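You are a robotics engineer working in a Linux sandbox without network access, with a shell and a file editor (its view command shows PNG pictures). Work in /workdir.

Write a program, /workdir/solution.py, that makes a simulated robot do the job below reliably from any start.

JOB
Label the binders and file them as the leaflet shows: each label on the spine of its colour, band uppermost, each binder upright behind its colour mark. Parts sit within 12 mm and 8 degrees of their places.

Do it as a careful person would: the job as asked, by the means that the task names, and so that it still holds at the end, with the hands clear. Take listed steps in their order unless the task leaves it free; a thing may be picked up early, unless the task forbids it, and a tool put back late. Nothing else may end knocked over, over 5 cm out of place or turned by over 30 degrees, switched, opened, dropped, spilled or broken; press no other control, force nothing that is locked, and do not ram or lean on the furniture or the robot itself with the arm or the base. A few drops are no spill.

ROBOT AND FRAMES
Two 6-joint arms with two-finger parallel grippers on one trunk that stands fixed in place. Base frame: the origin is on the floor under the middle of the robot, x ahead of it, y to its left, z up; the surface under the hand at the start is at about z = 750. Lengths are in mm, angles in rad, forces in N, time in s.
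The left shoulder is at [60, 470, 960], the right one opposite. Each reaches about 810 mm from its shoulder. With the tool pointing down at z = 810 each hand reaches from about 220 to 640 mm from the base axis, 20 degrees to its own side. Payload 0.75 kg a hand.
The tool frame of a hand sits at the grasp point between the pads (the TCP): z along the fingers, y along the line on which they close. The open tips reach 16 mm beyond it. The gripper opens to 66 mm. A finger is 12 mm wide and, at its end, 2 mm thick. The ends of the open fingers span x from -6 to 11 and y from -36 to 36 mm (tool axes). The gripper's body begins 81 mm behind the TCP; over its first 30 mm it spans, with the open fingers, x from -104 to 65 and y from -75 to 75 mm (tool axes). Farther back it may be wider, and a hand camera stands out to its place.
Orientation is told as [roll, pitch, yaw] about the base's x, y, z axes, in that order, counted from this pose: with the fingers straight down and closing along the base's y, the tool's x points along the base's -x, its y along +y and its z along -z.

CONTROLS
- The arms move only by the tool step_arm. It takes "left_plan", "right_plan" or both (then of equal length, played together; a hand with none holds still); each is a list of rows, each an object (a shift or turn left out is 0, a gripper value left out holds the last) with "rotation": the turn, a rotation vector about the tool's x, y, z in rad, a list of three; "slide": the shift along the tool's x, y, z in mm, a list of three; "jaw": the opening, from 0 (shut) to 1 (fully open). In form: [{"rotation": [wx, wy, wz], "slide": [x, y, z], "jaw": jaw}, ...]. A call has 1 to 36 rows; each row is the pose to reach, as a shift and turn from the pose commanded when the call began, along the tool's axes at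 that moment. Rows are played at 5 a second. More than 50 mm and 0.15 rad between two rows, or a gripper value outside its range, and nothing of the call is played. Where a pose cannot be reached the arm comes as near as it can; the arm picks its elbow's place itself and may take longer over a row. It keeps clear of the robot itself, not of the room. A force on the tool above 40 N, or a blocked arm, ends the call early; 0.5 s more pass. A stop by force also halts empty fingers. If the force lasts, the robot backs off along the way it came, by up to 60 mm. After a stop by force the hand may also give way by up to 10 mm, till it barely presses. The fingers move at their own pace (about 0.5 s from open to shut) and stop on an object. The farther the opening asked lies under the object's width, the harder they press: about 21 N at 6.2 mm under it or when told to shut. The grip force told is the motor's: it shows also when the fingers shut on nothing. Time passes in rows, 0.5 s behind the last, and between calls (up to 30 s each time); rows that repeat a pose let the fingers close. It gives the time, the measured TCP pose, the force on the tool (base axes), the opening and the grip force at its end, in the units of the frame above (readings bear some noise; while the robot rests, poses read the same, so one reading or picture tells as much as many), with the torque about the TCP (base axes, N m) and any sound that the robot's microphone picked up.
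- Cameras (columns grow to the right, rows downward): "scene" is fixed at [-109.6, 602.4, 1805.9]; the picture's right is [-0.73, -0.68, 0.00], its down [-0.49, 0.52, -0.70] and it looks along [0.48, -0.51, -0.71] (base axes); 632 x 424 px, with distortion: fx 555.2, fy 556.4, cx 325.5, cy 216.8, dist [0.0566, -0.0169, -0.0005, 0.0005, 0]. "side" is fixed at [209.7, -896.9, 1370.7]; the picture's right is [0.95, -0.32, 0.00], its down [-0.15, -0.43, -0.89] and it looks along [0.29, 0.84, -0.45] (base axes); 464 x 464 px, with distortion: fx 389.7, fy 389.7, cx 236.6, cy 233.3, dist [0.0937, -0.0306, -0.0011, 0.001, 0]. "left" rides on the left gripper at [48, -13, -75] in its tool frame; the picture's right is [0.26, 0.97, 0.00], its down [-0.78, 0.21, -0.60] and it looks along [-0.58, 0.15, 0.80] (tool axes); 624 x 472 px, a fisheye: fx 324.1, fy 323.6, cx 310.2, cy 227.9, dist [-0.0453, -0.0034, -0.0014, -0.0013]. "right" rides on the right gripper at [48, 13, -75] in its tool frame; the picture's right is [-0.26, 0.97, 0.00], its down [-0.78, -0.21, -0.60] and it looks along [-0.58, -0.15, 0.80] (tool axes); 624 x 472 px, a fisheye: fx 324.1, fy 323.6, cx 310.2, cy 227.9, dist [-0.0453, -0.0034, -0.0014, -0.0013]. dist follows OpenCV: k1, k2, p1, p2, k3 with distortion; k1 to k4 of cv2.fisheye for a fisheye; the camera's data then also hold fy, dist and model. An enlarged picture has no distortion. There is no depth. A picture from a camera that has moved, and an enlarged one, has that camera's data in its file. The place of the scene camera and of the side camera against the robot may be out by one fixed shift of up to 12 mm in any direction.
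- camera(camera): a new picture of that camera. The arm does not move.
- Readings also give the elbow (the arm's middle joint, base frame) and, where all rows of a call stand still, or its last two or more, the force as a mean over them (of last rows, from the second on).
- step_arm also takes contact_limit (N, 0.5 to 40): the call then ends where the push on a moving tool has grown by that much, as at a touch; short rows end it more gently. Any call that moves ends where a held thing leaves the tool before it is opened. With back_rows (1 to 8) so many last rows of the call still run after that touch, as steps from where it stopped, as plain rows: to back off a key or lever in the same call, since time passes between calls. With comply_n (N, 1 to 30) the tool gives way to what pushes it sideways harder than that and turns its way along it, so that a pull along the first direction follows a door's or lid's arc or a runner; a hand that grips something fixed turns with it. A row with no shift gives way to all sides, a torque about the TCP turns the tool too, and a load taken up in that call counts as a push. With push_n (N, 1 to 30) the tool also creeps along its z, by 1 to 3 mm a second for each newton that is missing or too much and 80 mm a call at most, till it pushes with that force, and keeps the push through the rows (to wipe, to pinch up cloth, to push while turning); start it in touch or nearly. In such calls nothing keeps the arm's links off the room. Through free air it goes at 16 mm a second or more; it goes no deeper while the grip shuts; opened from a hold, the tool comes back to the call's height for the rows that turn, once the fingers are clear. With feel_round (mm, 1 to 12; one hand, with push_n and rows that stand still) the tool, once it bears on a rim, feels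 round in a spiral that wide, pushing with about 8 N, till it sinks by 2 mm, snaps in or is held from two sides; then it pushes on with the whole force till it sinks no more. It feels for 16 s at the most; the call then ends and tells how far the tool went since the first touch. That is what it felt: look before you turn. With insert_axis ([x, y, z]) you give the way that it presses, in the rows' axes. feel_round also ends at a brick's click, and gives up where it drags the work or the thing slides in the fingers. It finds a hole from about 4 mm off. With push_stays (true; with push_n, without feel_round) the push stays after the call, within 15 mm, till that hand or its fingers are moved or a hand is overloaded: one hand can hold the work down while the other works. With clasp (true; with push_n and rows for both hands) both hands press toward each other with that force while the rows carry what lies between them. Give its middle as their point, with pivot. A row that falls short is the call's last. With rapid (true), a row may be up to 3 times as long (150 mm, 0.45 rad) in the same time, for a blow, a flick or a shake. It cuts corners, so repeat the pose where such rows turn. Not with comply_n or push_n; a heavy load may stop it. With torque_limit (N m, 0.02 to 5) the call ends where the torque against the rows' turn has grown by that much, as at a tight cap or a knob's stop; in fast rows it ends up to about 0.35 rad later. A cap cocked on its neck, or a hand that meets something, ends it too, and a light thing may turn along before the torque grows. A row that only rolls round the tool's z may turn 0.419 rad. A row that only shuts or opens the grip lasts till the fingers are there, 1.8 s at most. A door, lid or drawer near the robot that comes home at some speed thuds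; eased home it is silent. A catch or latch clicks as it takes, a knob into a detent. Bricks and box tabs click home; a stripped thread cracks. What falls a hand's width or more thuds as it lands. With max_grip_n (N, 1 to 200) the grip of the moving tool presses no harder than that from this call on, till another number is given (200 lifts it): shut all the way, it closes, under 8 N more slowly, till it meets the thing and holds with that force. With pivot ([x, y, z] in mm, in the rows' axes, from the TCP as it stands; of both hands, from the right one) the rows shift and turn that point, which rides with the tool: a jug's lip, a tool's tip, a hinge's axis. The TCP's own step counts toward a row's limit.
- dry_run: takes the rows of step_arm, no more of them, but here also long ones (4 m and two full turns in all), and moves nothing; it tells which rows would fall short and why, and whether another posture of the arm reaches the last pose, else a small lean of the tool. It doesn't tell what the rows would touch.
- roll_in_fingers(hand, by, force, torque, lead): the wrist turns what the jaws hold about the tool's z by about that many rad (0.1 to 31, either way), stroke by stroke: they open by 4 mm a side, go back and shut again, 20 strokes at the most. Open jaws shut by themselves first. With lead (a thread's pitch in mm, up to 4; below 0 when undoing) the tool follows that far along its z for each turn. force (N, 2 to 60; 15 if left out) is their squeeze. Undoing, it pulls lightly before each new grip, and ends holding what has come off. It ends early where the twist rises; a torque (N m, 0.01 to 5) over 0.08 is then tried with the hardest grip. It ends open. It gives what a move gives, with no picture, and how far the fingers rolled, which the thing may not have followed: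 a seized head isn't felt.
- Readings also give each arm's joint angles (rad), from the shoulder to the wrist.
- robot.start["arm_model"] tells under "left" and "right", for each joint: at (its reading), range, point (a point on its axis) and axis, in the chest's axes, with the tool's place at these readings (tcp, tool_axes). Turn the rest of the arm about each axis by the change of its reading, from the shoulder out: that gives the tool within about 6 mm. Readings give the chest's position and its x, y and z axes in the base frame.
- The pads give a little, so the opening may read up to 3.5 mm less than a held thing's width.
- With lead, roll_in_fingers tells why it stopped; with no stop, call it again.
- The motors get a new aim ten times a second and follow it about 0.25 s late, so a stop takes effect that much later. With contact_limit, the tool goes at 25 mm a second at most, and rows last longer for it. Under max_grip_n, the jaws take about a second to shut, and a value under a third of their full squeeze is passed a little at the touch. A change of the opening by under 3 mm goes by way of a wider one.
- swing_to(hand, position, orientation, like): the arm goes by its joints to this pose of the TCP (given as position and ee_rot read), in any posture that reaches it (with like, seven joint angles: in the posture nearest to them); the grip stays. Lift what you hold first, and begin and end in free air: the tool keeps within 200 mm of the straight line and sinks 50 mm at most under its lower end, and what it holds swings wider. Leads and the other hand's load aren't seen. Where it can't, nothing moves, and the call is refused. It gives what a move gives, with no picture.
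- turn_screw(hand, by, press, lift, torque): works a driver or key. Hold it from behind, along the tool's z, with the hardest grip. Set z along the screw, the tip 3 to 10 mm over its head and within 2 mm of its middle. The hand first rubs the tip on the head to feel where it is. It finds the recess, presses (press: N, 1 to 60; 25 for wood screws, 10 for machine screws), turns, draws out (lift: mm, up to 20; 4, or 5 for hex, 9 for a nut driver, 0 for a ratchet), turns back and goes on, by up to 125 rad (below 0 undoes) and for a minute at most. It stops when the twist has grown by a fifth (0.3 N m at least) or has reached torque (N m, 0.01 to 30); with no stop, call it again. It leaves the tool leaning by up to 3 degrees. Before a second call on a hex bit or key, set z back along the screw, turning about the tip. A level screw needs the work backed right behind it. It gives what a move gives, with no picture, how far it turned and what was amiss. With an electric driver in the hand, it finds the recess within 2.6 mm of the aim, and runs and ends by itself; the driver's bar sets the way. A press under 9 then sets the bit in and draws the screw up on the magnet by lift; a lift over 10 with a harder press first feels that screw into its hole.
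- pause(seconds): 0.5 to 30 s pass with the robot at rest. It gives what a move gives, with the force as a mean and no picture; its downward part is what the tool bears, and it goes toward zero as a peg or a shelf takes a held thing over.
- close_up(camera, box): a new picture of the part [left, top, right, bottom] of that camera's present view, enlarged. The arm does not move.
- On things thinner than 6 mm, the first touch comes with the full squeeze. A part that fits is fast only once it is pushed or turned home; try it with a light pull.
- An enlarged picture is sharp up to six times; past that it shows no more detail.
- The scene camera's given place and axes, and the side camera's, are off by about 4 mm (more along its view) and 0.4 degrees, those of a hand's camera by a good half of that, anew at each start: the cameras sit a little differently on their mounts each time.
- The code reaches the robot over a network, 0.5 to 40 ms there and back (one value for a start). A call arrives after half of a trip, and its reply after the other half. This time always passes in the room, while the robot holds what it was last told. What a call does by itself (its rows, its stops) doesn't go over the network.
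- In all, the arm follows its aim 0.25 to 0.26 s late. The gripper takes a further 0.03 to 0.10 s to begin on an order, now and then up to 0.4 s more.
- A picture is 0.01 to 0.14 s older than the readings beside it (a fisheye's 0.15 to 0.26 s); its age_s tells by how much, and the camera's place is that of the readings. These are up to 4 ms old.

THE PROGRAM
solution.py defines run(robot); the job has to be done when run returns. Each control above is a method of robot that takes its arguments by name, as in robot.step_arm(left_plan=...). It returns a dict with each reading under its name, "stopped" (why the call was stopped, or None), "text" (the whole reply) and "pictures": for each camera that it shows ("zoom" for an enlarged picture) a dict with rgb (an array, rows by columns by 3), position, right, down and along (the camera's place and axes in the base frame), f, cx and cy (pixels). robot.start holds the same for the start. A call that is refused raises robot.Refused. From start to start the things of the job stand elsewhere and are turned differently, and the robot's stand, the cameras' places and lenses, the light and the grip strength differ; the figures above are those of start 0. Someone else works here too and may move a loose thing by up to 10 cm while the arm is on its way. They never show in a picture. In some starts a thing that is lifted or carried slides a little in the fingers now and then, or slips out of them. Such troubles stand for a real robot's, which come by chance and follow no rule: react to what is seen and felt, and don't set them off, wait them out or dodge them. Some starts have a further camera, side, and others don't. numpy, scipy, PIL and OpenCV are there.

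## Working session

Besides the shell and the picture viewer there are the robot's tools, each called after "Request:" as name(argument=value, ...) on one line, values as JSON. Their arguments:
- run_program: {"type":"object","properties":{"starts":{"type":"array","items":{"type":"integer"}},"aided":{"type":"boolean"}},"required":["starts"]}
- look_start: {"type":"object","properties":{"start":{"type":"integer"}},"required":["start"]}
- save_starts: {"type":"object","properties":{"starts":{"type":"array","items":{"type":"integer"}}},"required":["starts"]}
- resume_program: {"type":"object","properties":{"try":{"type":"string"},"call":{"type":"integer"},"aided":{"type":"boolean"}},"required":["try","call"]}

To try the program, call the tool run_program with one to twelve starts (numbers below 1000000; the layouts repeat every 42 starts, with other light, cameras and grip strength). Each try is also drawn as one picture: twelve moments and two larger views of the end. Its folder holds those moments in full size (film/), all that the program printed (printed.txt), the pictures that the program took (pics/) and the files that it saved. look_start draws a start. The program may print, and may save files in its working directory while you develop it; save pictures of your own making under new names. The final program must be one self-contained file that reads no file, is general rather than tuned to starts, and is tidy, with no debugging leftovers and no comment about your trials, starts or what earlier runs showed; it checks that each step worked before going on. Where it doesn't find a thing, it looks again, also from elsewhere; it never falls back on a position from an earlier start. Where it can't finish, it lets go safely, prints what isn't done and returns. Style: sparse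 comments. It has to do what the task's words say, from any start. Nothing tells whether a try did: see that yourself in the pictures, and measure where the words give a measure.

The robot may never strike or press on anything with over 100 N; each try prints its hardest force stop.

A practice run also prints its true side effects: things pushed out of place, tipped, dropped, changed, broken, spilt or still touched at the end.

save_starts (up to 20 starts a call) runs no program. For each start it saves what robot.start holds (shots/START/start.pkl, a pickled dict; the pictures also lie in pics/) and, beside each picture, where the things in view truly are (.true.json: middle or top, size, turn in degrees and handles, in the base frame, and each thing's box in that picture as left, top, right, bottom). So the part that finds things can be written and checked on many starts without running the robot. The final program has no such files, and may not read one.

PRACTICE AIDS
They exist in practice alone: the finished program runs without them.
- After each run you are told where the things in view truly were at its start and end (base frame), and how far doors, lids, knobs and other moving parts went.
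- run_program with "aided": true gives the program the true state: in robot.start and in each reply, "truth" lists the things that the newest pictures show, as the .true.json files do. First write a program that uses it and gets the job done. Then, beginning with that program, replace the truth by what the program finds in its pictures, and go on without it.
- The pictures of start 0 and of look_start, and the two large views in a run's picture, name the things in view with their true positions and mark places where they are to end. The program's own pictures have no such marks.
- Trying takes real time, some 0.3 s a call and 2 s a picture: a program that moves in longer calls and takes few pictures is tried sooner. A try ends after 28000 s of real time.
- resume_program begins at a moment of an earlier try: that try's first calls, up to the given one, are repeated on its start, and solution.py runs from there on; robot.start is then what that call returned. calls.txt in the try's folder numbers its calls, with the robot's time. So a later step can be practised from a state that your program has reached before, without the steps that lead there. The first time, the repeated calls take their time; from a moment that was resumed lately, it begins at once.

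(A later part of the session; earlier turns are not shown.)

```bash
cd /workdir; python3 strip.py /tmp/final.py; sed -n 1,430p /tmp/final.py
```

```text
unused local model T
unused local model T
unused local model T
undefined set()
2449 lines; over 130: 22 ; semicolons []
"""Labels six binders and files them in the holder, behind their colour marks."""
from contextlib import suppress
from itertools import islice, product

import cv2
import numpy as np
from scipy.ndimage import map_coordinates
from scipy.optimize import linear_sum_assignment
from scipy.sparse.csgraph import dijkstra
from scipy.spatial.transform import Rotation

inv, norm = np.linalg.inv, np.linalg.norm
X, Y, Z = np.eye(3)
TABLE = 750.0


class Trouble(Exception):
    """A step did not work out."""


class NoWay(Trouble):
    pass


class Blocked(Trouble):
    pass


class Lost(Trouble):
    def __init__(self, name):
        super().__init__(f'the {name + " binder" * (name in COLOURS)} is not where it was')
        self.name = name


class Slip(Trouble):
    def __init__(self, arm, thing, place):
        super().__init__(f'the {arm.colour} {thing} slipped out of the fingers')
        self.arm, self.colour, self.thing, self.place = arm, arm.colour, thing, place


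# ---------------------------------------------------------------- geometry

def pose(R=None, p=(0, 0, 0)):
    T = np.eye(4)
    if R is not None:
        T[:3, :3] = R
    T[:3, 3] = p
    return T


def rot(axis, angle):
    angle = np.asarray(angle, float)
    i, j = (axis + 1) % 3, (axis + 2) % 3
    R = np.zeros(angle.shape + (3, 3))
    R[..., axis, axis] = 1
    R[..., i, i] = R[..., j, j] = np.cos(angle)
    R[..., j, i] = np.sin(angle)
    R[..., i, j] = -np.sin(angle)
    return R


def rotvec(T):
    return Rotation.from_matrix(T[..., :3, :3]).as_rotvec()


def shift(x=0, y=0, z=0):
    return pose(p=(x, y, z))


def flat(x, y, z, yaw):
    return pose(rot(2, yaw), (x, y, z))


def yaw_of(T):
    return np.arctan2(T[1, 0], T[0, 0])


def wrap(angle):
    return (angle + np.pi) % (2 * np.pi) - np.pi


def apply(T, points):
    moved = np.asarray(points, float) @ np.swapaxes(T[..., :3, :3], -1, -2)
    return moved + (T[:3, 3] if T.ndim == 2 else T[..., None, :3, 3])


def apart(A, B):
    return norm(A[:3, 3] - B[:3, 3]), norm(rotvec(inv(A) @ B))


def line_of_poses(A, B, step=15, turn=0.06):
    far, angle = apart(A, B)
    n = int(max(1, np.ceil(far / step), np.ceil(angle / turn)))
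    spin = rotvec(inv(A) @ B)
    return [pose(A[:3, :3] @ Rotation.from_rotvec(spin * t).as_matrix(), A[:3, 3] + t * (B[:3, 3] - A[:3, 3]))
            for t in np.arange(1, n + 1) / n]


DOWN = np.diag([-1.0, 1.0, -1.0])


def grasp(point, lean=0.0, flip=False):
    """Tool pose pointing down at a point, closing along y, its wrist leaning toward -x."""
    return pose(rot(1, -lean) @ rot(2, np.pi * flip) @ DOWN, point)


# -------------------------------------------------------------- kinematics

SHOULDER = {'left': np.array([60.0, 470, 960]), 'right': np.array([60.0, -470, 960])}
UPPER_ARM, FOREARM, HAND = np.array([59.5, 0, 300]), 300.0, 199.7
LOWEST = np.array([-1.9, -1.815, 0.2, -3.054, 0.15, -3.054])
HIGHEST = np.array([1.9, 1.2217, 3.1067, 3.054, 2.199, 3.054])


def chain(side, q):
    q = np.asarray(q, float)
    base = rot(2, q[..., 0])
    upper = base @ rot(1, q[..., 1])
    fore = base @ rot(1, q[..., 1] + q[..., 2])
    elbow = SHOULDER[side] + upper @ UPPER_ARM
    wrist = elbow + FOREARM * fore[..., 2]
    T = np.zeros(q.shape[:-1] + (4, 4))
    T[..., :3, :3] = fore @ rot(2, q[..., 3]) @ rot(1, q[..., 4]) @ rot(2, q[..., 5])
    T[..., :3, 3] = wrist + HAND * T[..., :3, 2]
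    T[..., 3, 3] = 1
    return elbow, wrist, T


def fk(side, q):
    return chain(side, q)[2]


def ik(side, T):
    """Joint angles with the wrist bent forward; out of reach, the elbow comes out below its range."""
    T = np.asarray(T, float)
    w = T[..., :3, 3] - HAND * T[..., :3, 2] - SHOULDER[side]
    length, offset = norm(UPPER_ARM), np.arctan2(UPPER_ARM[0], UPPER_ARM[2])
    c = ((w * w).sum(-1) - length ** 2 - FOREARM ** 2) / (2 * length * FOREARM)
    bend = np.arccos(np.clip(c, -1, 1)) - np.maximum(c - 1, 0)
    pan = np.arctan2(w[..., 1], w[..., 0])
    lift = (np.arctan2(np.hypot(w[..., 0], w[..., 1]), w[..., 2]) - offset
            - np.arctan2(FOREARM * np.sin(bend), length + FOREARM * np.cos(bend)))
    M = np.swapaxes(rot(2, pan) @ rot(1, lift + bend + offset), -1, -2) @ T[..., :3, :3]
    return np.stack([pan, lift, bend + offset, np.arctan2(M[..., 1, 2], M[..., 0, 2]),
                     np.arccos(np.clip(M[..., 2, 2], -1, 1)), np.arctan2(M[..., 2, 1], -M[..., 2, 0])], -1)


def slack(q):
    """How far the joints stay from the ends of their ranges."""
    return np.minimum(q - LOWEST - [0, 0, 0.1, 0, 0, 0], HIGHEST - q).min(-1)


def sag(q):
    """How far each joint gives under the upper arm, the forearm and the hand."""
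    base = rot(2, q[0])
    fore = base @ rot(1, q[1] + q[2])
    rolled = fore @ rot(2, q[3])
    tool = rolled @ rot(1, q[4]) @ rot(2, q[5])
    axes = np.array([Z, base[:, 1], base[:, 1], fore[:, 2], rolled[:, 1], tool[:, 2]])
    links = np.array([base @ rot(1, q[1]) @ UPPER_ARM / 306, fore[:, 2], tool[:, 2], tool[:, 0]])
    return (SAG * (axes @ np.cross(links, -Z).T)).sum(1)


# --------------------------------------------------------------------- arms

SAG = np.array([[0, 0, 0, 0], [21, 9, 4, 0], [0, 10.5, 3, 0], [0, 0, 9, 0], [0, 0, 6, -1.5], [0, 0, 0, -1.5]]) / 1000
FRICTION = np.array([4.3, 9.5, 7.5, 2.8, 2.0, 4.5]) / 1000
# The hand's error against the readings: an offset of each joint, and a shift of the TCP.
DRIFT = np.array([0.002, 0.002, 0.003, 0.005, 0.006, 0.005, 1.8, 1.8, 1.6])


def first_doubt():
    """The joints' offsets are large, but leave the TCP near its reading while the tool points down."""
    q = ik('left', grasp(SHOULDER['left'] + (430, 0, -60)))
    levers = (fk('left', q + 1e-4 * np.eye(6)) - fk('left', q))[:, :3, 3] / 1e-4
    doubt = np.diag(np.r_[np.zeros(6), 4, 4, 4, np.ones(6)])
    doubt[:6, :6] = inv(np.diag(np.array([0.022, 0.015, 0.02, 0.06, 0.025, 0.045]) ** -2) + levers @ levers.T / 3.5 ** 2)
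    return doubt


def step_arm(robot, **arguments):
    try:
        return robot.step_arm(**arguments)
    except robot.Refused as refusal:
        raise Trouble(f'a move was refused: {refusal}') from None


class Arm:
    """One soft arm: q are the motors' angles, poses are the hand's true ones as far as they are known."""

    def __init__(self, robot, side):
        self.robot, self.side = robot, side
        self.error, self.doubt = np.zeros(9), first_doubt()
        self.bias = np.zeros(6)
        self.mount = MOUNT[side]
        self.load = self.label = self.colour = None
        self.waiting, self.shunned = False, []
        self.take(robot.start)
        self.aim = self.holding()

    def take(self, reply):
        name = self.side
        R = Rotation.from_euler('xyz', reply[name + '_ee_rot']).as_matrix() @ DOWN
        self.q = ik(name, pose(R, reply[name + '_position']))
        self.opening = reply[name + '_opening']
        self.force = np.array(reply.get(name + '_mean force', reply[name + '_wrist_force']))
        self.reply = reply

    def fk(self, q, more=0):
        error = self.error + more
        return shift(*error[6:]) @ fk(self.side, q + error[:6])

    def ik(self, T):
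        return ik(self.side, shift(*-self.error[6:]) @ T) - self.error[:6]

    @property
    def pose(self):
        return self.fk(self.q)

    @property
    def camera(self):
        return self.pose @ self.mount

    @property
    def widest(self):
        return None if self.colour else 66

    def holding(self):
        """The commanded pose that just holds the arm where it is."""
        return fk(self.side, self.q - sag(self.q) - self.bias / 2)

    def anchor(self):
        """Makes the commanded pose known; for free air only."""
        self.bias[:] = 0
        self.aim = self.holding()
        angles = Rotation.from_matrix(self.aim[:3, :3] @ DOWN).as_euler('xyz')
        try:
            self.take(self.robot.swing_to(hand=self.side, position=self.aim[:3, 3].tolist(),
                                          orientation=angles.tolist(), like=list(self.reply[self.side + '_joint angles'])))
        except self.robot.Refused:
            pass

    def plan(self, aims, jaw=None):
        return [{'rotation': rotvec(D).tolist(), 'slide': D[:3, 3].tolist(), **({} if jaw is None else {'jaw': jaw / 66})}
                for D in inv(self.aim) @ np.array(aims)]

    def heed(self, reply, aim):
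        self.take(reply)
        self.aim = fk(self.side, self.q) if reply['stopped'] else aim
        self.check_hold()

    def send(self, aims, jaw=None, **options):
        """Plays commanded poses."""
        for first in range(0, len(aims), 36):
            part = aims[first:first + 36]
            self.heed(step_arm(self.robot, **{self.side + '_plan': self.plan(part, jaw)}, **options), part[-1])
            if 'push_n' in options:
                self.aim[2, 3] = self.holding()[2, 3] - options['push_n']
            if self.reply['stopped']:
                raise Blocked(f'the {self.side} arm was stopped')

    def check_hold(self):
        if self.colour and (self.opening < 12 or 'left the tool' in (self.reply['stopped'] or '')):
            thing, held = ('label', self.label) if self.load is None else ('binder', self.load)
            slip = Slip(self, thing, self.pose @ held)
            self.load = self.label = self.colour = None
            raise slip

    def orders(self, path):
        """Motor angles that lead through the given joint angles, allowing for sag and friction."""
        orders, last, pull = [], self.q, 0
        for q in path:
            pull = np.tanh((q - last) / 0.002 + pull)
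            orders.append(np.clip(q - sag(q) - self.bias + FRICTION * pull, LOWEST + 0.04, HIGHEST - 0.04))
            last = q
        change = min(1, 0.05 + np.abs(last - self.q).max())
        fade = np.r_[np.ones(6), np.full(3, 1 - 0.25 * change), np.ones(6)]
        self.error = self.error * fade[:9]
        self.doubt = self.doubt * np.outer(fade, fade) + np.diag(np.r_[DRIFT ** 2, np.zeros(6)]) * change
        return np.array(orders)

    def follow(self, path, step=40, turn=0.13, jaw=None, **options):
        self.send(self.rows(np.vstack([ik(self.side, self.aim), self.orders(path)]), step, turn), jaw, **options)

    def rows(self, orders, step, turn):
        fine = np.vstack([orders[:1]] + [np.linspace(a, b, int(np.abs(b - a).max() / 0.004) + 2)[1:]
                                         for a, b in zip(orders, orders[1:])])
        T = fk(self.side, fine)
        along = np.cumsum(np.maximum.reduce([norm(np.diff(T[:, :3, 3], axis=0), axis=1) / step,
                                             norm(rotvec(inv(T[:-1]) @ T[1:]), axis=1) / turn,
                                             np.abs(np.diff(fine, axis=0)).max(1) / 0.2]))
        marks = np.linspace(0, along[-1], int(along[-1]) + 2)[1:]
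        return list(T[1 + np.minimum(np.searchsorted(along, marks), len(along) - 1)])

    def slide(self, *poses, **options):
        """Moves the tool in straight lines."""
        way = [self.pose]
        for T in poses:
            way += line_of_poses(way[-1], T)
        path = self.ik(way[1:])
        if slack(path).min() < -0.08 or np.abs(np.diff(np.vstack([self.q, path]), axis=0)).max() > 0.8:
            raise Trouble(f'the {self.side} arm does not reach there')
        self.follow(path, **options)

    def creep(self, *poses, stage=24, lag=8, came=()):
        """Moves in short stages; when something holds the hand back, it returns the way it came."""
        way = [*came, self.pose]
        try:
            for T in poses:
                for goal in line_of_poses(way[-1], T, stage, 0.2):
                    self.slide(goal, step=12)
                    if apart(self.pose, goal)[0] > lag:
                        raise Blocked(f'something is in the way of the {self.side} hand')
                    way.append(goal)
        except Trouble:
            self.slide(*way[::-1], step=15)
            raise

    def lower(self, poses, step=5):
        """Goes down pose by pose, till the load stands."""
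        for goal in poses:
            self.slide(goal, step=step)
            if apart(self.pose, goal)[0] > 8:
                break

    def settle(self, goal, within=1.0, tries=3, **options):
        """Moves to a pose nearby and works off what is left."""
        for _ in range(tries):
            far, angle = apart(self.pose, goal)
            if far < within and angle < within * 0.012:
                break
            self.slide(goal, **options)
            self.bias += 0.6 * np.clip(self.q - self.ik(goal), -0.02, 0.02)

    def jaw(self, opening, rows=1, **options):
        """Moves the fingers while the motors just hold the arm where it is."""
        self.send(line_of_poses(self.aim, self.holding(), 40, 0.12) + [self.holding()] * (rows - 1), opening, **options)
        return self.opening

    def release(self, *openings):
        self.load = self.label = self.colour = None
        for opening in openings:
            self.jaw(opening, 2)

    def picture(self):
        self.take(self.robot.pause(seconds=0.5))
        self.check_hold()
        return View(self.robot.camera(camera=self.side)['pictures'][self.side])

    def view(self, top=False):
        view = self.picture()
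        view.cover_fingers(self.mount, self.opening)
        if self.label is not None:
            self.see_held_label(view)
        elif top and self.load is not None:
            self.see_held_top(view)
        return self.cover_held(view)

    def blank_view(self, opening):
        """What the hand and its load would leave free of a picture."""
        view = View(self.robot.start['pictures'][self.side])
        view.cover_fingers(self.mount, opening)
        return self.cover_held(view)

    def cover_held(self, view):
        for held, corners in ((self.load, BINDER_CORNERS), (self.label, LABEL_CORNERS)):
            if held is not None:
                view.cover(apply(inv(self.mount) @ held, corners))
        return view

    def see_held_label(self, view):
        fits = [(view.fit(field_edges(self.colour, 2), lambda x: inv(self.mount) @ self.label @ guess @ nudged(x),
                          np.diag(np.square([4, 1.5, 4, 0.04, 0.15, 0.05])), (24, 12, 6, 3)), guess)
                for guess in (np.eye(4), shift(z=-5), shift(7), shift(-7), pose(rot(1, 0.2)), pose(rot(1, -0.2)))]
        fit, guess = max(fits, key=lambda pair: pair[0].count * pair[0].share + 4 * (pair is fits[0]))
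        change = guess @ nudged(fit.x)
        if fit.count >= 25 and fit.share > 0.6:
            self.label = self.label @ change

    def see_held_top(self, view):
        top = inv(self.mount) @ self.load @ TOP_EDGE
        edges = top_edges(self.colour, inv(top)[:3, 3], True)
        fits = [(view.fit(edges, lambda x: top @ guess @ nudged(x), np.diag(np.square([1.5, 1, 4, 0.003, 0.04, 0.006])), (12, 6, 3)), guess)
                for guess in (np.eye(4), shift(z=-9), pose(rot(1, 0.1)), pose(rot(1, -0.1)))]
        fit, guess = max(fits, key=lambda pair: pair[0].share + 0.06 * (pair is fits[0]))
        change = guess @ nudged(fit.x)
        if fit.count >= 30 and fit.share > 0.6:
            self.load = self.load @ TOP_EDGE @ shift(change[0, 3], 0, change[2, 3]) @ pose(rot(1, rotvec(change)[1])) @ UPRIGHT

    def locate(self, view, guesses, model, freedom=None, reaches=(14, 8, 4, 3)):
        """Fits a thing's place and the arm's error to a picture; with no freedom given, it is the thing seen last."""
        spread, best = self.doubt + np.diag(np.r_[np.zeros(9), 0.3, 0.3, np.zeros(4)]), None
        if freedom is not None:
            spread[:9, 9:], spread[9:] = 0, np.c_[np.zeros((6, 9)), np.diag(np.square(freedom))]
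        for T in guesses:
            eye = self.camera[:3, 3]
            seen, boxes = model(T, apply(inv(T), eye))
            seen = seen[~hidden(eye, apply(T, seen[:, :3]), boxes)]
            if len(seen) < 12:
                continue
            fit = view.fit(seen, lambda x: inv(self.fk(self.q, x[:9]) @ self.mount) @ T @ nudged(x[9:]), spread, reaches)
            fit.place, fit.edges = T @ nudged(fit.x[9:]), seen
            fit.strain = fit.x[:9] @ inv(self.doubt[:9, :9]) @ fit.x[:9]
            fit.merit = fit.count * fit.share - fit.strain / 2 - 0.4 * min(20, apart(T, guesses[0])[0])
            if best is None or fit.merit > best.merit:
                best = fit
        return best

    def believe(self, fit):
        self.error, self.doubt = self.error + fit.x[:9], fit.spread + np.diag(np.r_[DRIFT ** 2, np.zeros(6)]) * 0.02
        return fit.place


def together(robot, ways):
    """Moves both hands at once, each through its own poses."""
    aims = {arm: fk(arm.side, arm.orders(arm.ik(way))) for arm, way in ways.items()}
    reply = step_arm(robot, **{arm.side + '_plan': arm.plan(poses) for arm, poses in aims.items()})
    for arm, poses in aims.items():
        arm.heed(reply, poses[-1])
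    if reply['stopped']:
        raise Blocked('the arms were stopped')


# ------------------------------------------------------------------- vision

MOUNT = {'left': pose(Rotation.from_rotvec(np.radians([-31.14, -23.97, 72.44])).as_matrix(), (47.7, -12.65, -75.5)),
         'right': pose(Rotation.from_rotvec(np.radians([-25.67, -33.35, 100.81])).as_matrix(), (47.7, 12.65, -75.5))}
TINTS = {'red': (40, 40, 24), 'orange': (54, 45, 57), 'yellow': (70, 55, 98), 'green': (48, 33, 153),
         'blue': (40, 46, 285), 'purple': (37, 44, 304), 'liner': (82, 38, 106)}
LAB = {name: np.array([light, chroma * np.cos(np.radians(hue)), chroma * np.sin(np.radians(hue))])
```

```bash
cd /workdir; sed -n 430,830p /tmp/final.py
```

```text
LAB = {name: np.array([light, chroma * np.cos(np.radians(hue)), chroma * np.sin(np.radians(hue))])
       for name, (light, chroma, hue) in TINTS.items()}
LAB['white'] = np.array([88.0, 0, 0])
BRIGHTER = X
FINGER = np.array([(8.2, 0, 15.3), (-0.7, 0, 15.3), (-27.4, 8.5, -45), (8.2, 5.6, 15.3), (16.6, 21.7, -25)])


def sample(image, pixels):
    shape, n = pixels.shape[:-1], pixels.size // 2
    padded = np.zeros((-(-n // 1000) * 1000, 2), 'f4')
    padded[:n] = pixels.reshape(-1, 2)
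    values = cv2.remap(image, padded.reshape(-1, 1000, 2), None, cv2.INTER_LINEAR)
    return values.reshape(len(padded), -1)[:n].reshape(shape + image.shape[2:])


def edge(a, b, outward, change, step=4.0, facing=(0, 0, 0)):
    """Samples of a line: place, direction, outward side, colour change outward, side that it is seen from.

    No change stands for any change in brightness; one without brightness, for the fading of the opposite hue."""
    a, b = np.array(a, float), np.array(b, float)
    n = max(1, round(norm(b - a) / step))
    places = a + (np.arange(n)[:, None] + 0.5) / n * (b - a)
    return np.c_[places, np.tile(np.r_[(b - a) / norm(b - a), outward, change / (norm(change) or 1), facing], (n, 1))]


def moved(T, edges):
    out = edges.copy()
    out[:, :3] = apply(T, edges[:, :3])
    for k in (3, 6, 12):
        out[:, k:k + 3] = edges[:, k:k + 3] @ T[:3, :3].T
    return out


def patch(xs, ys, zs, kind=None, weight=0):
    """Points at which a kind of colour is expected or, with a negative weight, not expected."""
    points = np.stack(np.meshgrid(xs, ys, zs), -1).reshape(-1, 3).astype(float)
    return points, kind, weight


def box(T, low, high):
    low, high = np.array(low, float), np.array(high, float)
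    return T @ shift(*(low + high) / 2), (high - low) / 2


def pierce(start, way, half):
    """Where rays enter a box about the origin (infinite where they miss it), and along which axis."""
    near, far = (-np.copysign(half, way) - start) / way, (np.copysign(half, way) - start) / way
    depth = near.max(-1)
    return np.where(np.maximum(depth, 0) < far.min(-1), depth, np.inf), near.argmax(-1)


def free_depth(eye, ways, boxes):
    depths = [pierce(apply(inv(T), eye), ways @ T[:3, :3] + 1e-9, half)[0] for T, half in boxes]
    return np.min(depths + [np.full(len(ways), np.inf)], 0)


def hidden(eye, points, boxes):
    return free_depth(eye, points - eye, boxes) < 1


class View:
    """A picture of a hand camera; points are given in the camera's frame."""

    def __init__(self, picture):
        self.lens = picture
        self.lab = cv2.GaussianBlur(cv2.cvtColor(picture['rgb'].astype('f4') / 255, cv2.COLOR_RGB2Lab), (0, 0), 0.7)
        self.clear = np.zeros(self.lab.shape[:2], 'u1')
        cv2.circle(self.clear, (int(picture['cx']), int(picture['cy'])), 305, 1, -1)
        self.clear[:4] = self.clear[-4:] = self.clear[:, :4] = self.clear[:, -4:] = 0

    def project(self, points):
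        x, y, z = np.moveaxis(points, -1, 0)
        r = np.hypot(x, y) + 1e-9
        angle, k = np.minimum(np.arctan2(r, z), 1.4), self.lens['dist']
        a2 = angle * angle
        scale = angle * (1 + a2 * (k[0] + a2 * (k[1] + a2 * (k[2] + a2 * k[3])))) / r
        return np.stack([self.lens['f'] * x * scale + self.lens['cx'], self.lens['fy'] * y * scale + self.lens['cy']], -1)

    def rays(self, pixels):
        angles = np.linspace(0, 1.4, 200)
        radii = (self.project(np.c_[np.sin(angles), 0 * angles, np.cos(angles)])[:, 0] - self.lens['cx']) / self.lens['f']
        off = (pixels - (self.lens['cx'], self.lens['cy'])) / (self.lens['f'], self.lens['fy']) + 1e-9
        angle = np.interp(norm(off, axis=1), radii, angles)
        return np.c_[off * (np.sin(angle) / norm(off, axis=1))[:, None], np.cos(angle)]

    def cover(self, corners):
        """Leaves out what lies behind a convex body."""
        i, j = np.triu_indices(len(corners), 1)
        pixels = self.project(np.linspace(corners[i], corners[j], 9).reshape(-1, 3))
        hull = cv2.convexHull(pixels.round().astype('i4'))
        cv2.fillConvexPoly(self.clear, hull, 0)
        cv2.polylines(self.clear, [hull], True, 0, 9)

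    def cover_fingers(self, mount, opening):
        for side in (1, -1):
            for part in (np.vstack([FINGER, (17, 4, -25), (-27, 27, -45)]),
                         np.array([(x, y, z) for x, z in ((17, -33), (24, -46), (28, -66), (-26, -45), (-26, -68))
                                   for y in (7, 30)], float)):
                self.cover(apply(inv(mount), (part + (0, opening / 2, 0)) * (1, side, 1)))

    def likeness(self, kind):
        light, a, b = np.moveaxis(self.lab, -1, 0)
        chroma = np.hypot(a, b)
        if kind in ('dark', 'white'):
            light = light / np.percentile(light[self.clear > 0], 75)
            return np.clip((0.68 - light if kind == 'dark' else light - 0.9) / 0.2, 0, 1) * np.clip((18 - chroma) / 6, 0, 1)
        off = wrap(np.arctan2(b, a) - np.radians(TINTS[kind][2]))
        width = np.radians({'blue': 13, 'purple': 13, 'green': 28}.get(kind, 20))
        return np.clip((chroma - 11) / 9, 0, 1) * np.exp(-(off / width) ** 4)

    def tint(self, colour, T, patches):
        """How well the first of the patches shows a colour."""
        return sample(self.likeness(colour), self.project(apply(T, patches[0][0]))).mean()

    def search(self, camera, patches, guesses, grain, keep=4):
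        """The best few of many places (x, y, z, yaw) of a level thing, each refined, by its colours."""
        distance = np.median(norm(guesses[:, :3] - camera[:3, 3], axis=1))
        signs = {kind: ((2 * self.likeness(kind) - 1) * self.clear).astype('f4') for _, kind, _ in patches}
        random = np.random.default_rng(0)

        def score(places, blur):
            maps = {k: cv2.GaussianBlur(m, (0, 0), max(0.6, blur * self.lens['f'] / distance)) for k, m in signs.items()}
            T = np.tile(np.eye(4, dtype='f4'), (len(places), 1, 1))
            T[:, :3, :3], T[:, :3, 3] = rot(2, places[:, 3]), places[:, :3]
            T = inv(camera).astype('f4') @ T
            return sum(weight * sample(maps[kind], self.project(apply(T, points).astype('f4'))).mean(1)
                       for points, kind, weight in patches)

        scores, best = np.concatenate([score(part, grain / 3) for part in np.array_split(guesses, len(guesses) // 8000 + 1)]), []
        for _ in range(keep):
            best.append(guesses[np.argmax(scores)])
            near = norm(guesses[:, :2] - best[-1][:2], axis=1) < 2.1 * grain
            scores[near & (np.abs(wrap(guesses[:, 3] - best[-1][3])) < 0.5)] = -9
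        best = np.array(best)
        for spread in grain * 0.6 ** np.arange(1, 6):
            tries = best[:, None] + random.normal(size=(keep, 150, 4)) * spread * [1, 1, 0.6, 0.01]
            tries[:, 0] = best
            scores = score(tries.reshape(-1, 4), spread / 3).reshape(keep, -1)
            best = tries[np.arange(keep), scores.argmax(1)]
        return best[np.argsort(-scores.max(1))]

    def shows(self, T, edges):
        points = apply(T, edges[:, :3])
        return (sample(self.clear, self.project(points)) > 0) & (((edges[:, 12:] @ T[:3, :3].T) * points).sum(1) <= 0)

    def trace(self, T, edges, reach):
        """Where each edge sample shows: pixels, normals, which are in view and which were found."""
        points = apply(T, edges[:, :3])
        pixels = self.project(points)
        along, outward = (self.project(points + 0.2 * edges[:, k:k + 3] @ T[:3, :3].T) - pixels for k in (3, 6))
        normals = along[:, ::-1] * (-1, 1) / (norm(along, axis=1)[:, None] + 1e-9)
        normals *= np.sign((normals * outward).sum(1))[:, None]
        steps = np.arange(-reach - 1.5, reach + 1.6, 0.5)
        lines = pixels[:, None] + steps[:, None] * normals[:, None]
        colours = sample(self.lab, lines)
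        change = colours[:, 4:] - colours[:, :-4]
        match = np.where(edges[:, None, 9:12].any(2), (change * edges[:, None, 9:12]).sum(2), np.abs(change[..., 0]))
        fading = (edges[:, 9] == 0) & edges[:, 10:12].any(1)
        hues = (colours[fading] @ (0, 1, 1j)) * -(edges[fading, None, 9:12] @ (0, 1, -1j))
        strength = np.maximum(hues.real - 0.8 * np.abs(hues.imag), 0)
        match[fading] = strength[:, :-4] - strength[:, 4:]
        match *= np.clip(1.6 * match / (norm(change, axis=2) + 1e-6), 0, 1) * sample(self.clear, lines[:, 2:-2])
        steps = steps[2:-2]
        peak = np.argmax((np.sqrt(np.maximum(match, 0)) * np.exp(-0.5 * (steps / reach) ** 2))[:, 1:-1], 1) + 1
        early, before, top, after, late = (match[np.arange(len(peak)), np.clip(peak + k, 0, len(steps) - 1)] for k in (-6, -1, 0, 1, 6))
        offset = steps[peak] + 0.25 * np.clip((before - after) / np.minimum(before - 2 * top + after, -1e-6), -2, 2)
        shown = self.shows(T, edges)
        return pixels + offset[:, None] * normals, normals, shown, shown & (top > 2.5) & (top > 2 * np.minimum(early, late))

    def fit(self, edges, place, spread, reaches=(14, 8, 4, 3)):
        """Fits the numbers x, of covariance spread about 0, for which place(x) lays the edges on the picture."""
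        x, prior = np.zeros(len(spread)), inv(spread)
        nudges = np.diag(np.sqrt(np.diag(spread))) * 1e-3
        for reach in reaches:
            targets, normals, shown, found = self.trace(place(x), edges, reach)

            def misses(values):
                return ((targets - self.project(apply(place(values), edges[:, :3]))) * normals).sum(1)

            for width in (reach / 1.5, reach / 3, reach / 4):
                miss = misses(x)
                slope = np.stack([(miss - misses(x + n)) / n.sum() for n in nudges], 1)
                weights = found / (1 + (miss / width) ** 2) ** 2 / 6
                information = slope.T @ (slope * weights[:, None]) + prior
                x = x + np.linalg.solve(information, slope.T @ (weights * miss) - prior @ x)
        agree = found & (np.abs(misses(x)) < 1.3)
        return Fit(x, inv(information), shown, found, agree)


class Fit:
    def __init__(self, x, spread, shown, found, agree):
        self.x, self.spread, self.shown, self.found, self.agree = x, spread, shown, found, agree
        self.count = int(agree.sum())
        self.share = self.count / max(1, shown.sum())


def nudged(x):
    return pose(Rotation.from_rotvec(x[3:6]).as_matrix(), x[:3])


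def finger_edges(opening):
    front, back, root, outer, flank = FINGER + (0, opening / 2, 0)
    return np.vstack([edge(a * mirror, b * mirror, np.multiply(out, mirror), BRIGHTER, step)
                      for mirror in ((1, 1, 1), (1, -1, 1))
                      for a, b, out, step in ((front, back, Z, 0.7), (back, root, -X, 3), (outer, flank, X, 1.5))])


# ------------------------------------------------------------------- things
# Label: x toward its band. Block: x like the labels', origin in the middle of its top.
# Binder: x toward its top, z out of the spine, origin in the middle of the spine.
# Holder: slots side by side along x, marks toward -y, origin on the table.

COLOURS = ('red', 'blue', 'yellow', 'green', 'purple', 'orange')  # the holder's marks, as the leaflet shows them
BLOCK_TOP, SORTER_TOP, STAND_TOP, UPRIGHT_TOP = 810.3, 926.0, 918.0, 972.0
LABEL_ON_SPINE = 39.3
BINDER_CORNERS = np.array([(x, y, z) for x in (-111, 111) for y in (-12, 12) for z in (-168, 0)], float)
BINDER_OUTLINE = np.linspace([(-111, 0, 0), (111, 0, 0), (111, 0, -168), (-111, 0, -168)],
                             [(111, 0, 0), (111, 0, -168), (-111, 0, -168), (-111, 0, 0)], 8, endpoint=False).reshape(-1, 3)
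LABEL_CORNERS = np.array([(x, y, 0) for x in (-33, 33) for y in (-9, 9)], float)
TOP_EDGE = pose(rot(1, np.pi / 2), (111, 0, -84))
UPRIGHT = inv(TOP_EDGE)
MIDDLE = shift(z=-84)
HALF_TURNS = [np.diag([*signs, 1.0]) for signs in ((1, 1, 1), (-1, -1, 1), (1, -1, -1), (-1, 1, -1))]
TWINS = MIDDLE @ np.array(HALF_TURNS) @ inv(MIDDLE)
SPINE, TOP, FORE, BOTTOM = range(4)
DEPTHS = (168, 222, 168, 222)
RIMS = [MIDDLE @ pose(rot(1, rim * np.pi / 2)) @ shift(z=DEPTHS[rim] / 2) for rim in range(4)]
DIVIDER = np.array([(-92, 38), (-48, 42), (-23, 50), (-6.5, 62), (4, 80), (23, 140), (31, 167), (39, 183),
                    (52, 190), (92, 190)], float)


def outline(x0, x1, y0, y1, change, sides='-x +x -y +y', step=3.0, trim=2):
    lines = {'-x': ((x0, y0 + trim, 0), (x0, y1 - trim, 0), -X), '+x': ((x1, y0 + trim, 0), (x1, y1 - trim, 0), X),
             '-y': ((x0 + trim, y0, 0), (x1 - trim, y0, 0), -Y), '+y': ((x0 + trim, y1, 0), (x1 - trim, y1, 0), Y)}
    return np.vstack([edge(*lines[side], change, step) for side in sides.split()])


def label_place(k):
    return shift(-25.3, (k - 2.5) * 36.3)


BANDS = np.array([label_place(k) @ shift(24) for k in range(6)])
BLOCK_POINTS = patch([-50, -15, 25], np.linspace(-105, 105, 7), 1)[0]


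def field_edges(colour, step=3.0):
    return outline(-31.8, 15, -7.7, 7.7, LAB[colour] - LAB['white'] - 15 * BRIGHTER, step=step, trim=1.5)


def label_edges(colour):
    return np.vstack([field_edges(colour), outline(15, 33, -9, 9, LAB['liner'] - LAB[colour], '+x -y +y')])


def label_patches(colour):
    return [patch([19, 24, 29], [-5, 0, 5], 0, colour, 1), patch(np.arange(-26, 11, 9), [-4, 4], 0, colour, -0.4),
            patch(np.arange(-26, 11, 9), [-4, 4], 0, 'white', 0.5), patch([24, 40], [-16, 16], 0, colour, -0.5)]


def block_edges(labels):
    paler = np.array([-0.5, 0.3, -1])
    parts = [outline(-32, 32, -114, 114, paler, '+x -y +y', 5)]
    parts += [edge((-32, y - 6, 0), (-32, y + 6, 0), -X, paler - BRIGHTER, 3) for y in np.arange(-3, 4) * 36.3]
    return np.vstack(parts + [moved(label_place(k), label_edges(colour)) for colour, k in labels.items()])


def block_patches(labels):
    gaps, rows = np.arange(-3, 4) * 36.3, (np.arange(6) - 2.5) * 36.3
    parts = [patch([-22, -5], gaps, 0, 'liner', 1), patch(20, np.arange(-105, 106, 30), 0, 'liner', 1),
             patch([-42, 42], gaps, 0, 'liner', -0.7), patch([-20, 0, 20], [-124, 124], 0, 'liner', -0.4),
             patch(-32.5, gaps, -35, 'dark', 0.4)]
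    taken = rows[list(labels.values())] if labels else rows
    return parts + [patch([-26, -16], taken, 0, 'liner', -0.1 * len(taken))]


def circle(T, radius, change, n):
    return np.vstack([moved(T @ flat(0, 0, 0, angle), edge((radius, -1, 0), (radius, 1, 0), X, change))
                      for angle in np.arange(n) * 2 * np.pi / n])


def spine_marks(colour, labelled):
    parts = [outline(x - 0.6, x + 0.6, -6, 6, LAB[colour] - LAB['white'], '-x +x', 2, 1) for x in (2.3, 76.4)[:2 - 2 * labelled]]
    return np.vstack(parts + [circle(shift(-71), 7, LAB[colour] - LAB['white'], 16), circle(shift(-71), 4.8, BRIGHTER, 16)])


def binder_edges(colour, eye, depth=168, labelled=False):
    """The outline of the coloured faces that show from the eye, down to a depth behind the spine, and the spine's marks."""
    paler = -LAB[colour] * (0, 1, 1)
    parts = [np.zeros((0, 15))]
    if eye[2] > 0:
        parts += [spine_marks(colour, labelled), outline(-111, 111, -11, 11, paler, '-x +x', 2)]
    for side in (1, -1):
        y, shows = 11 * side, eye[1] * side > 11
        if shows != (eye[2] > 0):
            parts.append(edge((-109, y, 0), (109, y, 0), side * Y + Z * shows, paler))
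        if shows and depth > 160:
            parts.append(edge((-109, y, -168), (109, y, -168), -Z, paler, 6))
        for end in (1, -1):
            if eye[0] * end > 111:
                parts.append(edge((111 * end, y, -2), (111 * end, y, 2 - depth), end * X if shows else side * Y, paler))
            elif shows:
                parts.append(edge((111 * end, y, -2), (111 * end, y, 2 - depth), end * X, paler, 6))
    return np.vstack(parts)


def spine_up_edges(colour, eye, depth, labelled):
    """Seen end on, the covers' thin rims lose their colour in the shade below the spine."""
    edges = binder_edges(colour, eye, depth, labelled)
    edges[(edges[:, 2] < -50) & (np.abs(edges[:, 7]) == 1), 9:12] = 0
    return edges


def top_edges(colour, eye, rims=False):
    """What shows of a binder's top, from its middle: the pages sunk between the covers, and the rim of the spine."""
    tint = LAB[colour] * (0, 1, 1)
    parts = [edge((x, -7, -4), (x, 7, -4), np.sign(x) * X, -BRIGHTER, 2) for x in (-74, 76)]
    for side in (1, -1):
        z = 0 if eye[1] * side > 8.8 else -4
        parts.append(edge((-70, 8.8 * side, z), (70, 8.8 * side, z), -side * Y, LAB['white'] - LAB[colour]))
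        if rims and eye[1] * side < 11:
            parts.append(edge((-82, 11 * side, 0), (82, 11 * side, 0), side * Y, -tint))
    if eye[0] > -84:
        parts.append(edge((-84, -10, 0), (-84, 10, 0), -X, -tint, 2))
    return np.vstack(parts)


def upright_edges(colour, eye):
    return np.vstack([moved(UPRIGHT, binder_edges(colour, apply(TOP_EDGE, eye), labelled=True)), top_edges(colour, eye)])


def page_edges(colour, eye, rim):
    """Where the pages meet the covers, if the eye sees into this rim."""
    _, y, z = apply(inv(RIMS[rim]), eye)
    half, sunk = DEPTHS[rim - 1] / 2 - 14, 8 if rim == FORE else 4
    return [moved(RIMS[rim] @ shift(0, 8.8 * side, -sunk * (y * side < 8.8)),
                  edge(-half * X, half * X, -side * Y, LAB['white'] - LAB[colour]))
            for side in (1, -1) if abs(y) * sunk < 13 * z]


def whole_edges(colour, eye, labelled):
    """A binder from any side: its outline, and the pages between its covers."""
    edges = binder_edges(colour, eye, labelled=labelled)
    for rim in (TOP, FORE, BOTTOM):
        if apply(inv(RIMS[rim]), eye)[2] > 0:
            near_rim = (apply(inv(RIMS[rim]), edges[:, :3])[:, 2] > -0.5) & (edges[:, 1] * eye[1] > 121)
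            edges = np.vstack([edges[~near_rim], *page_edges(colour, eye, rim)])
    return edges


def telling_edges(colour, eye, labelled):
    """What tells a binder's sides apart: the rivets in its back, the marks on its spine and the pages at its fore edge."""
    parts = [np.zeros((0, 15))] + [edges[::3] for edges in page_edges(colour, eye, FORE)]
    if eye[1] > 0.4 * norm(eye):
        parts += [circle(pose(rot(0, -np.pi / 2), (x, 11, -30)), -2.7, -LAB[colour] * (0, 1, 1), 8) for x in (-40, 40)]
    if eye[2] > 0.4 * norm(eye):
        parts.append(spine_marks(colour, labelled))
    return np.vstack(parts)


def spine_patches(colour):
    return [patch([-102, -90, -55, -40, -25, -10, 90, 102], [-6, 6], 0, colour, 1), patch(-71, 0, 0, colour, -0.4),
            patch(np.arange(-90, 91, 30), [-19, 19], 0, colour, -0.6), patch([-120, 120], [-5, 5], 0, colour, -0.4)]


def upright_patches(colour):
    along = np.arange(-70, 71, 20)
    return [patch(along, 0, [-40, -110, -180], colour, 1), patch(along, 0, [-250, 40], colour, -0.5),
            patch([-105, 105], 0, [-40, -110, -180], colour, -0.5)]


def upper_rim(T):
    return int(np.argmax([(T @ rim)[2, 2] for rim in RIMS]))


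def squarely(T):
    """Whether a binder is known to stand or lie on one of its faces."""
    return np.abs(T[2, :3]).max() > 1 - 1e-9


def standing(T):
    return squarely(T) and abs(T[2, 1]) < 0.5


def spine_up(T):
    return standing(T) and upper_rim(T) == SPINE


def upright(T):
    return standing(T) and upper_rim(T) == TOP


def in_sorter(T):
    return spine_up(T) and T[2, 3] > STAND_TOP + 4


def over(T, boxes, margin=0):
    """Whether a binder's middle is over any of the boxes."""
    return gaps((T @ MIDDLE)[None, :3, 3] * (1, 1, 0) + TABLE * Z, 0, boxes).min() <= margin


def in_place(off):
    """Whether a binder's top, seen from where it belongs, is there; pictures tell its height least well."""
```

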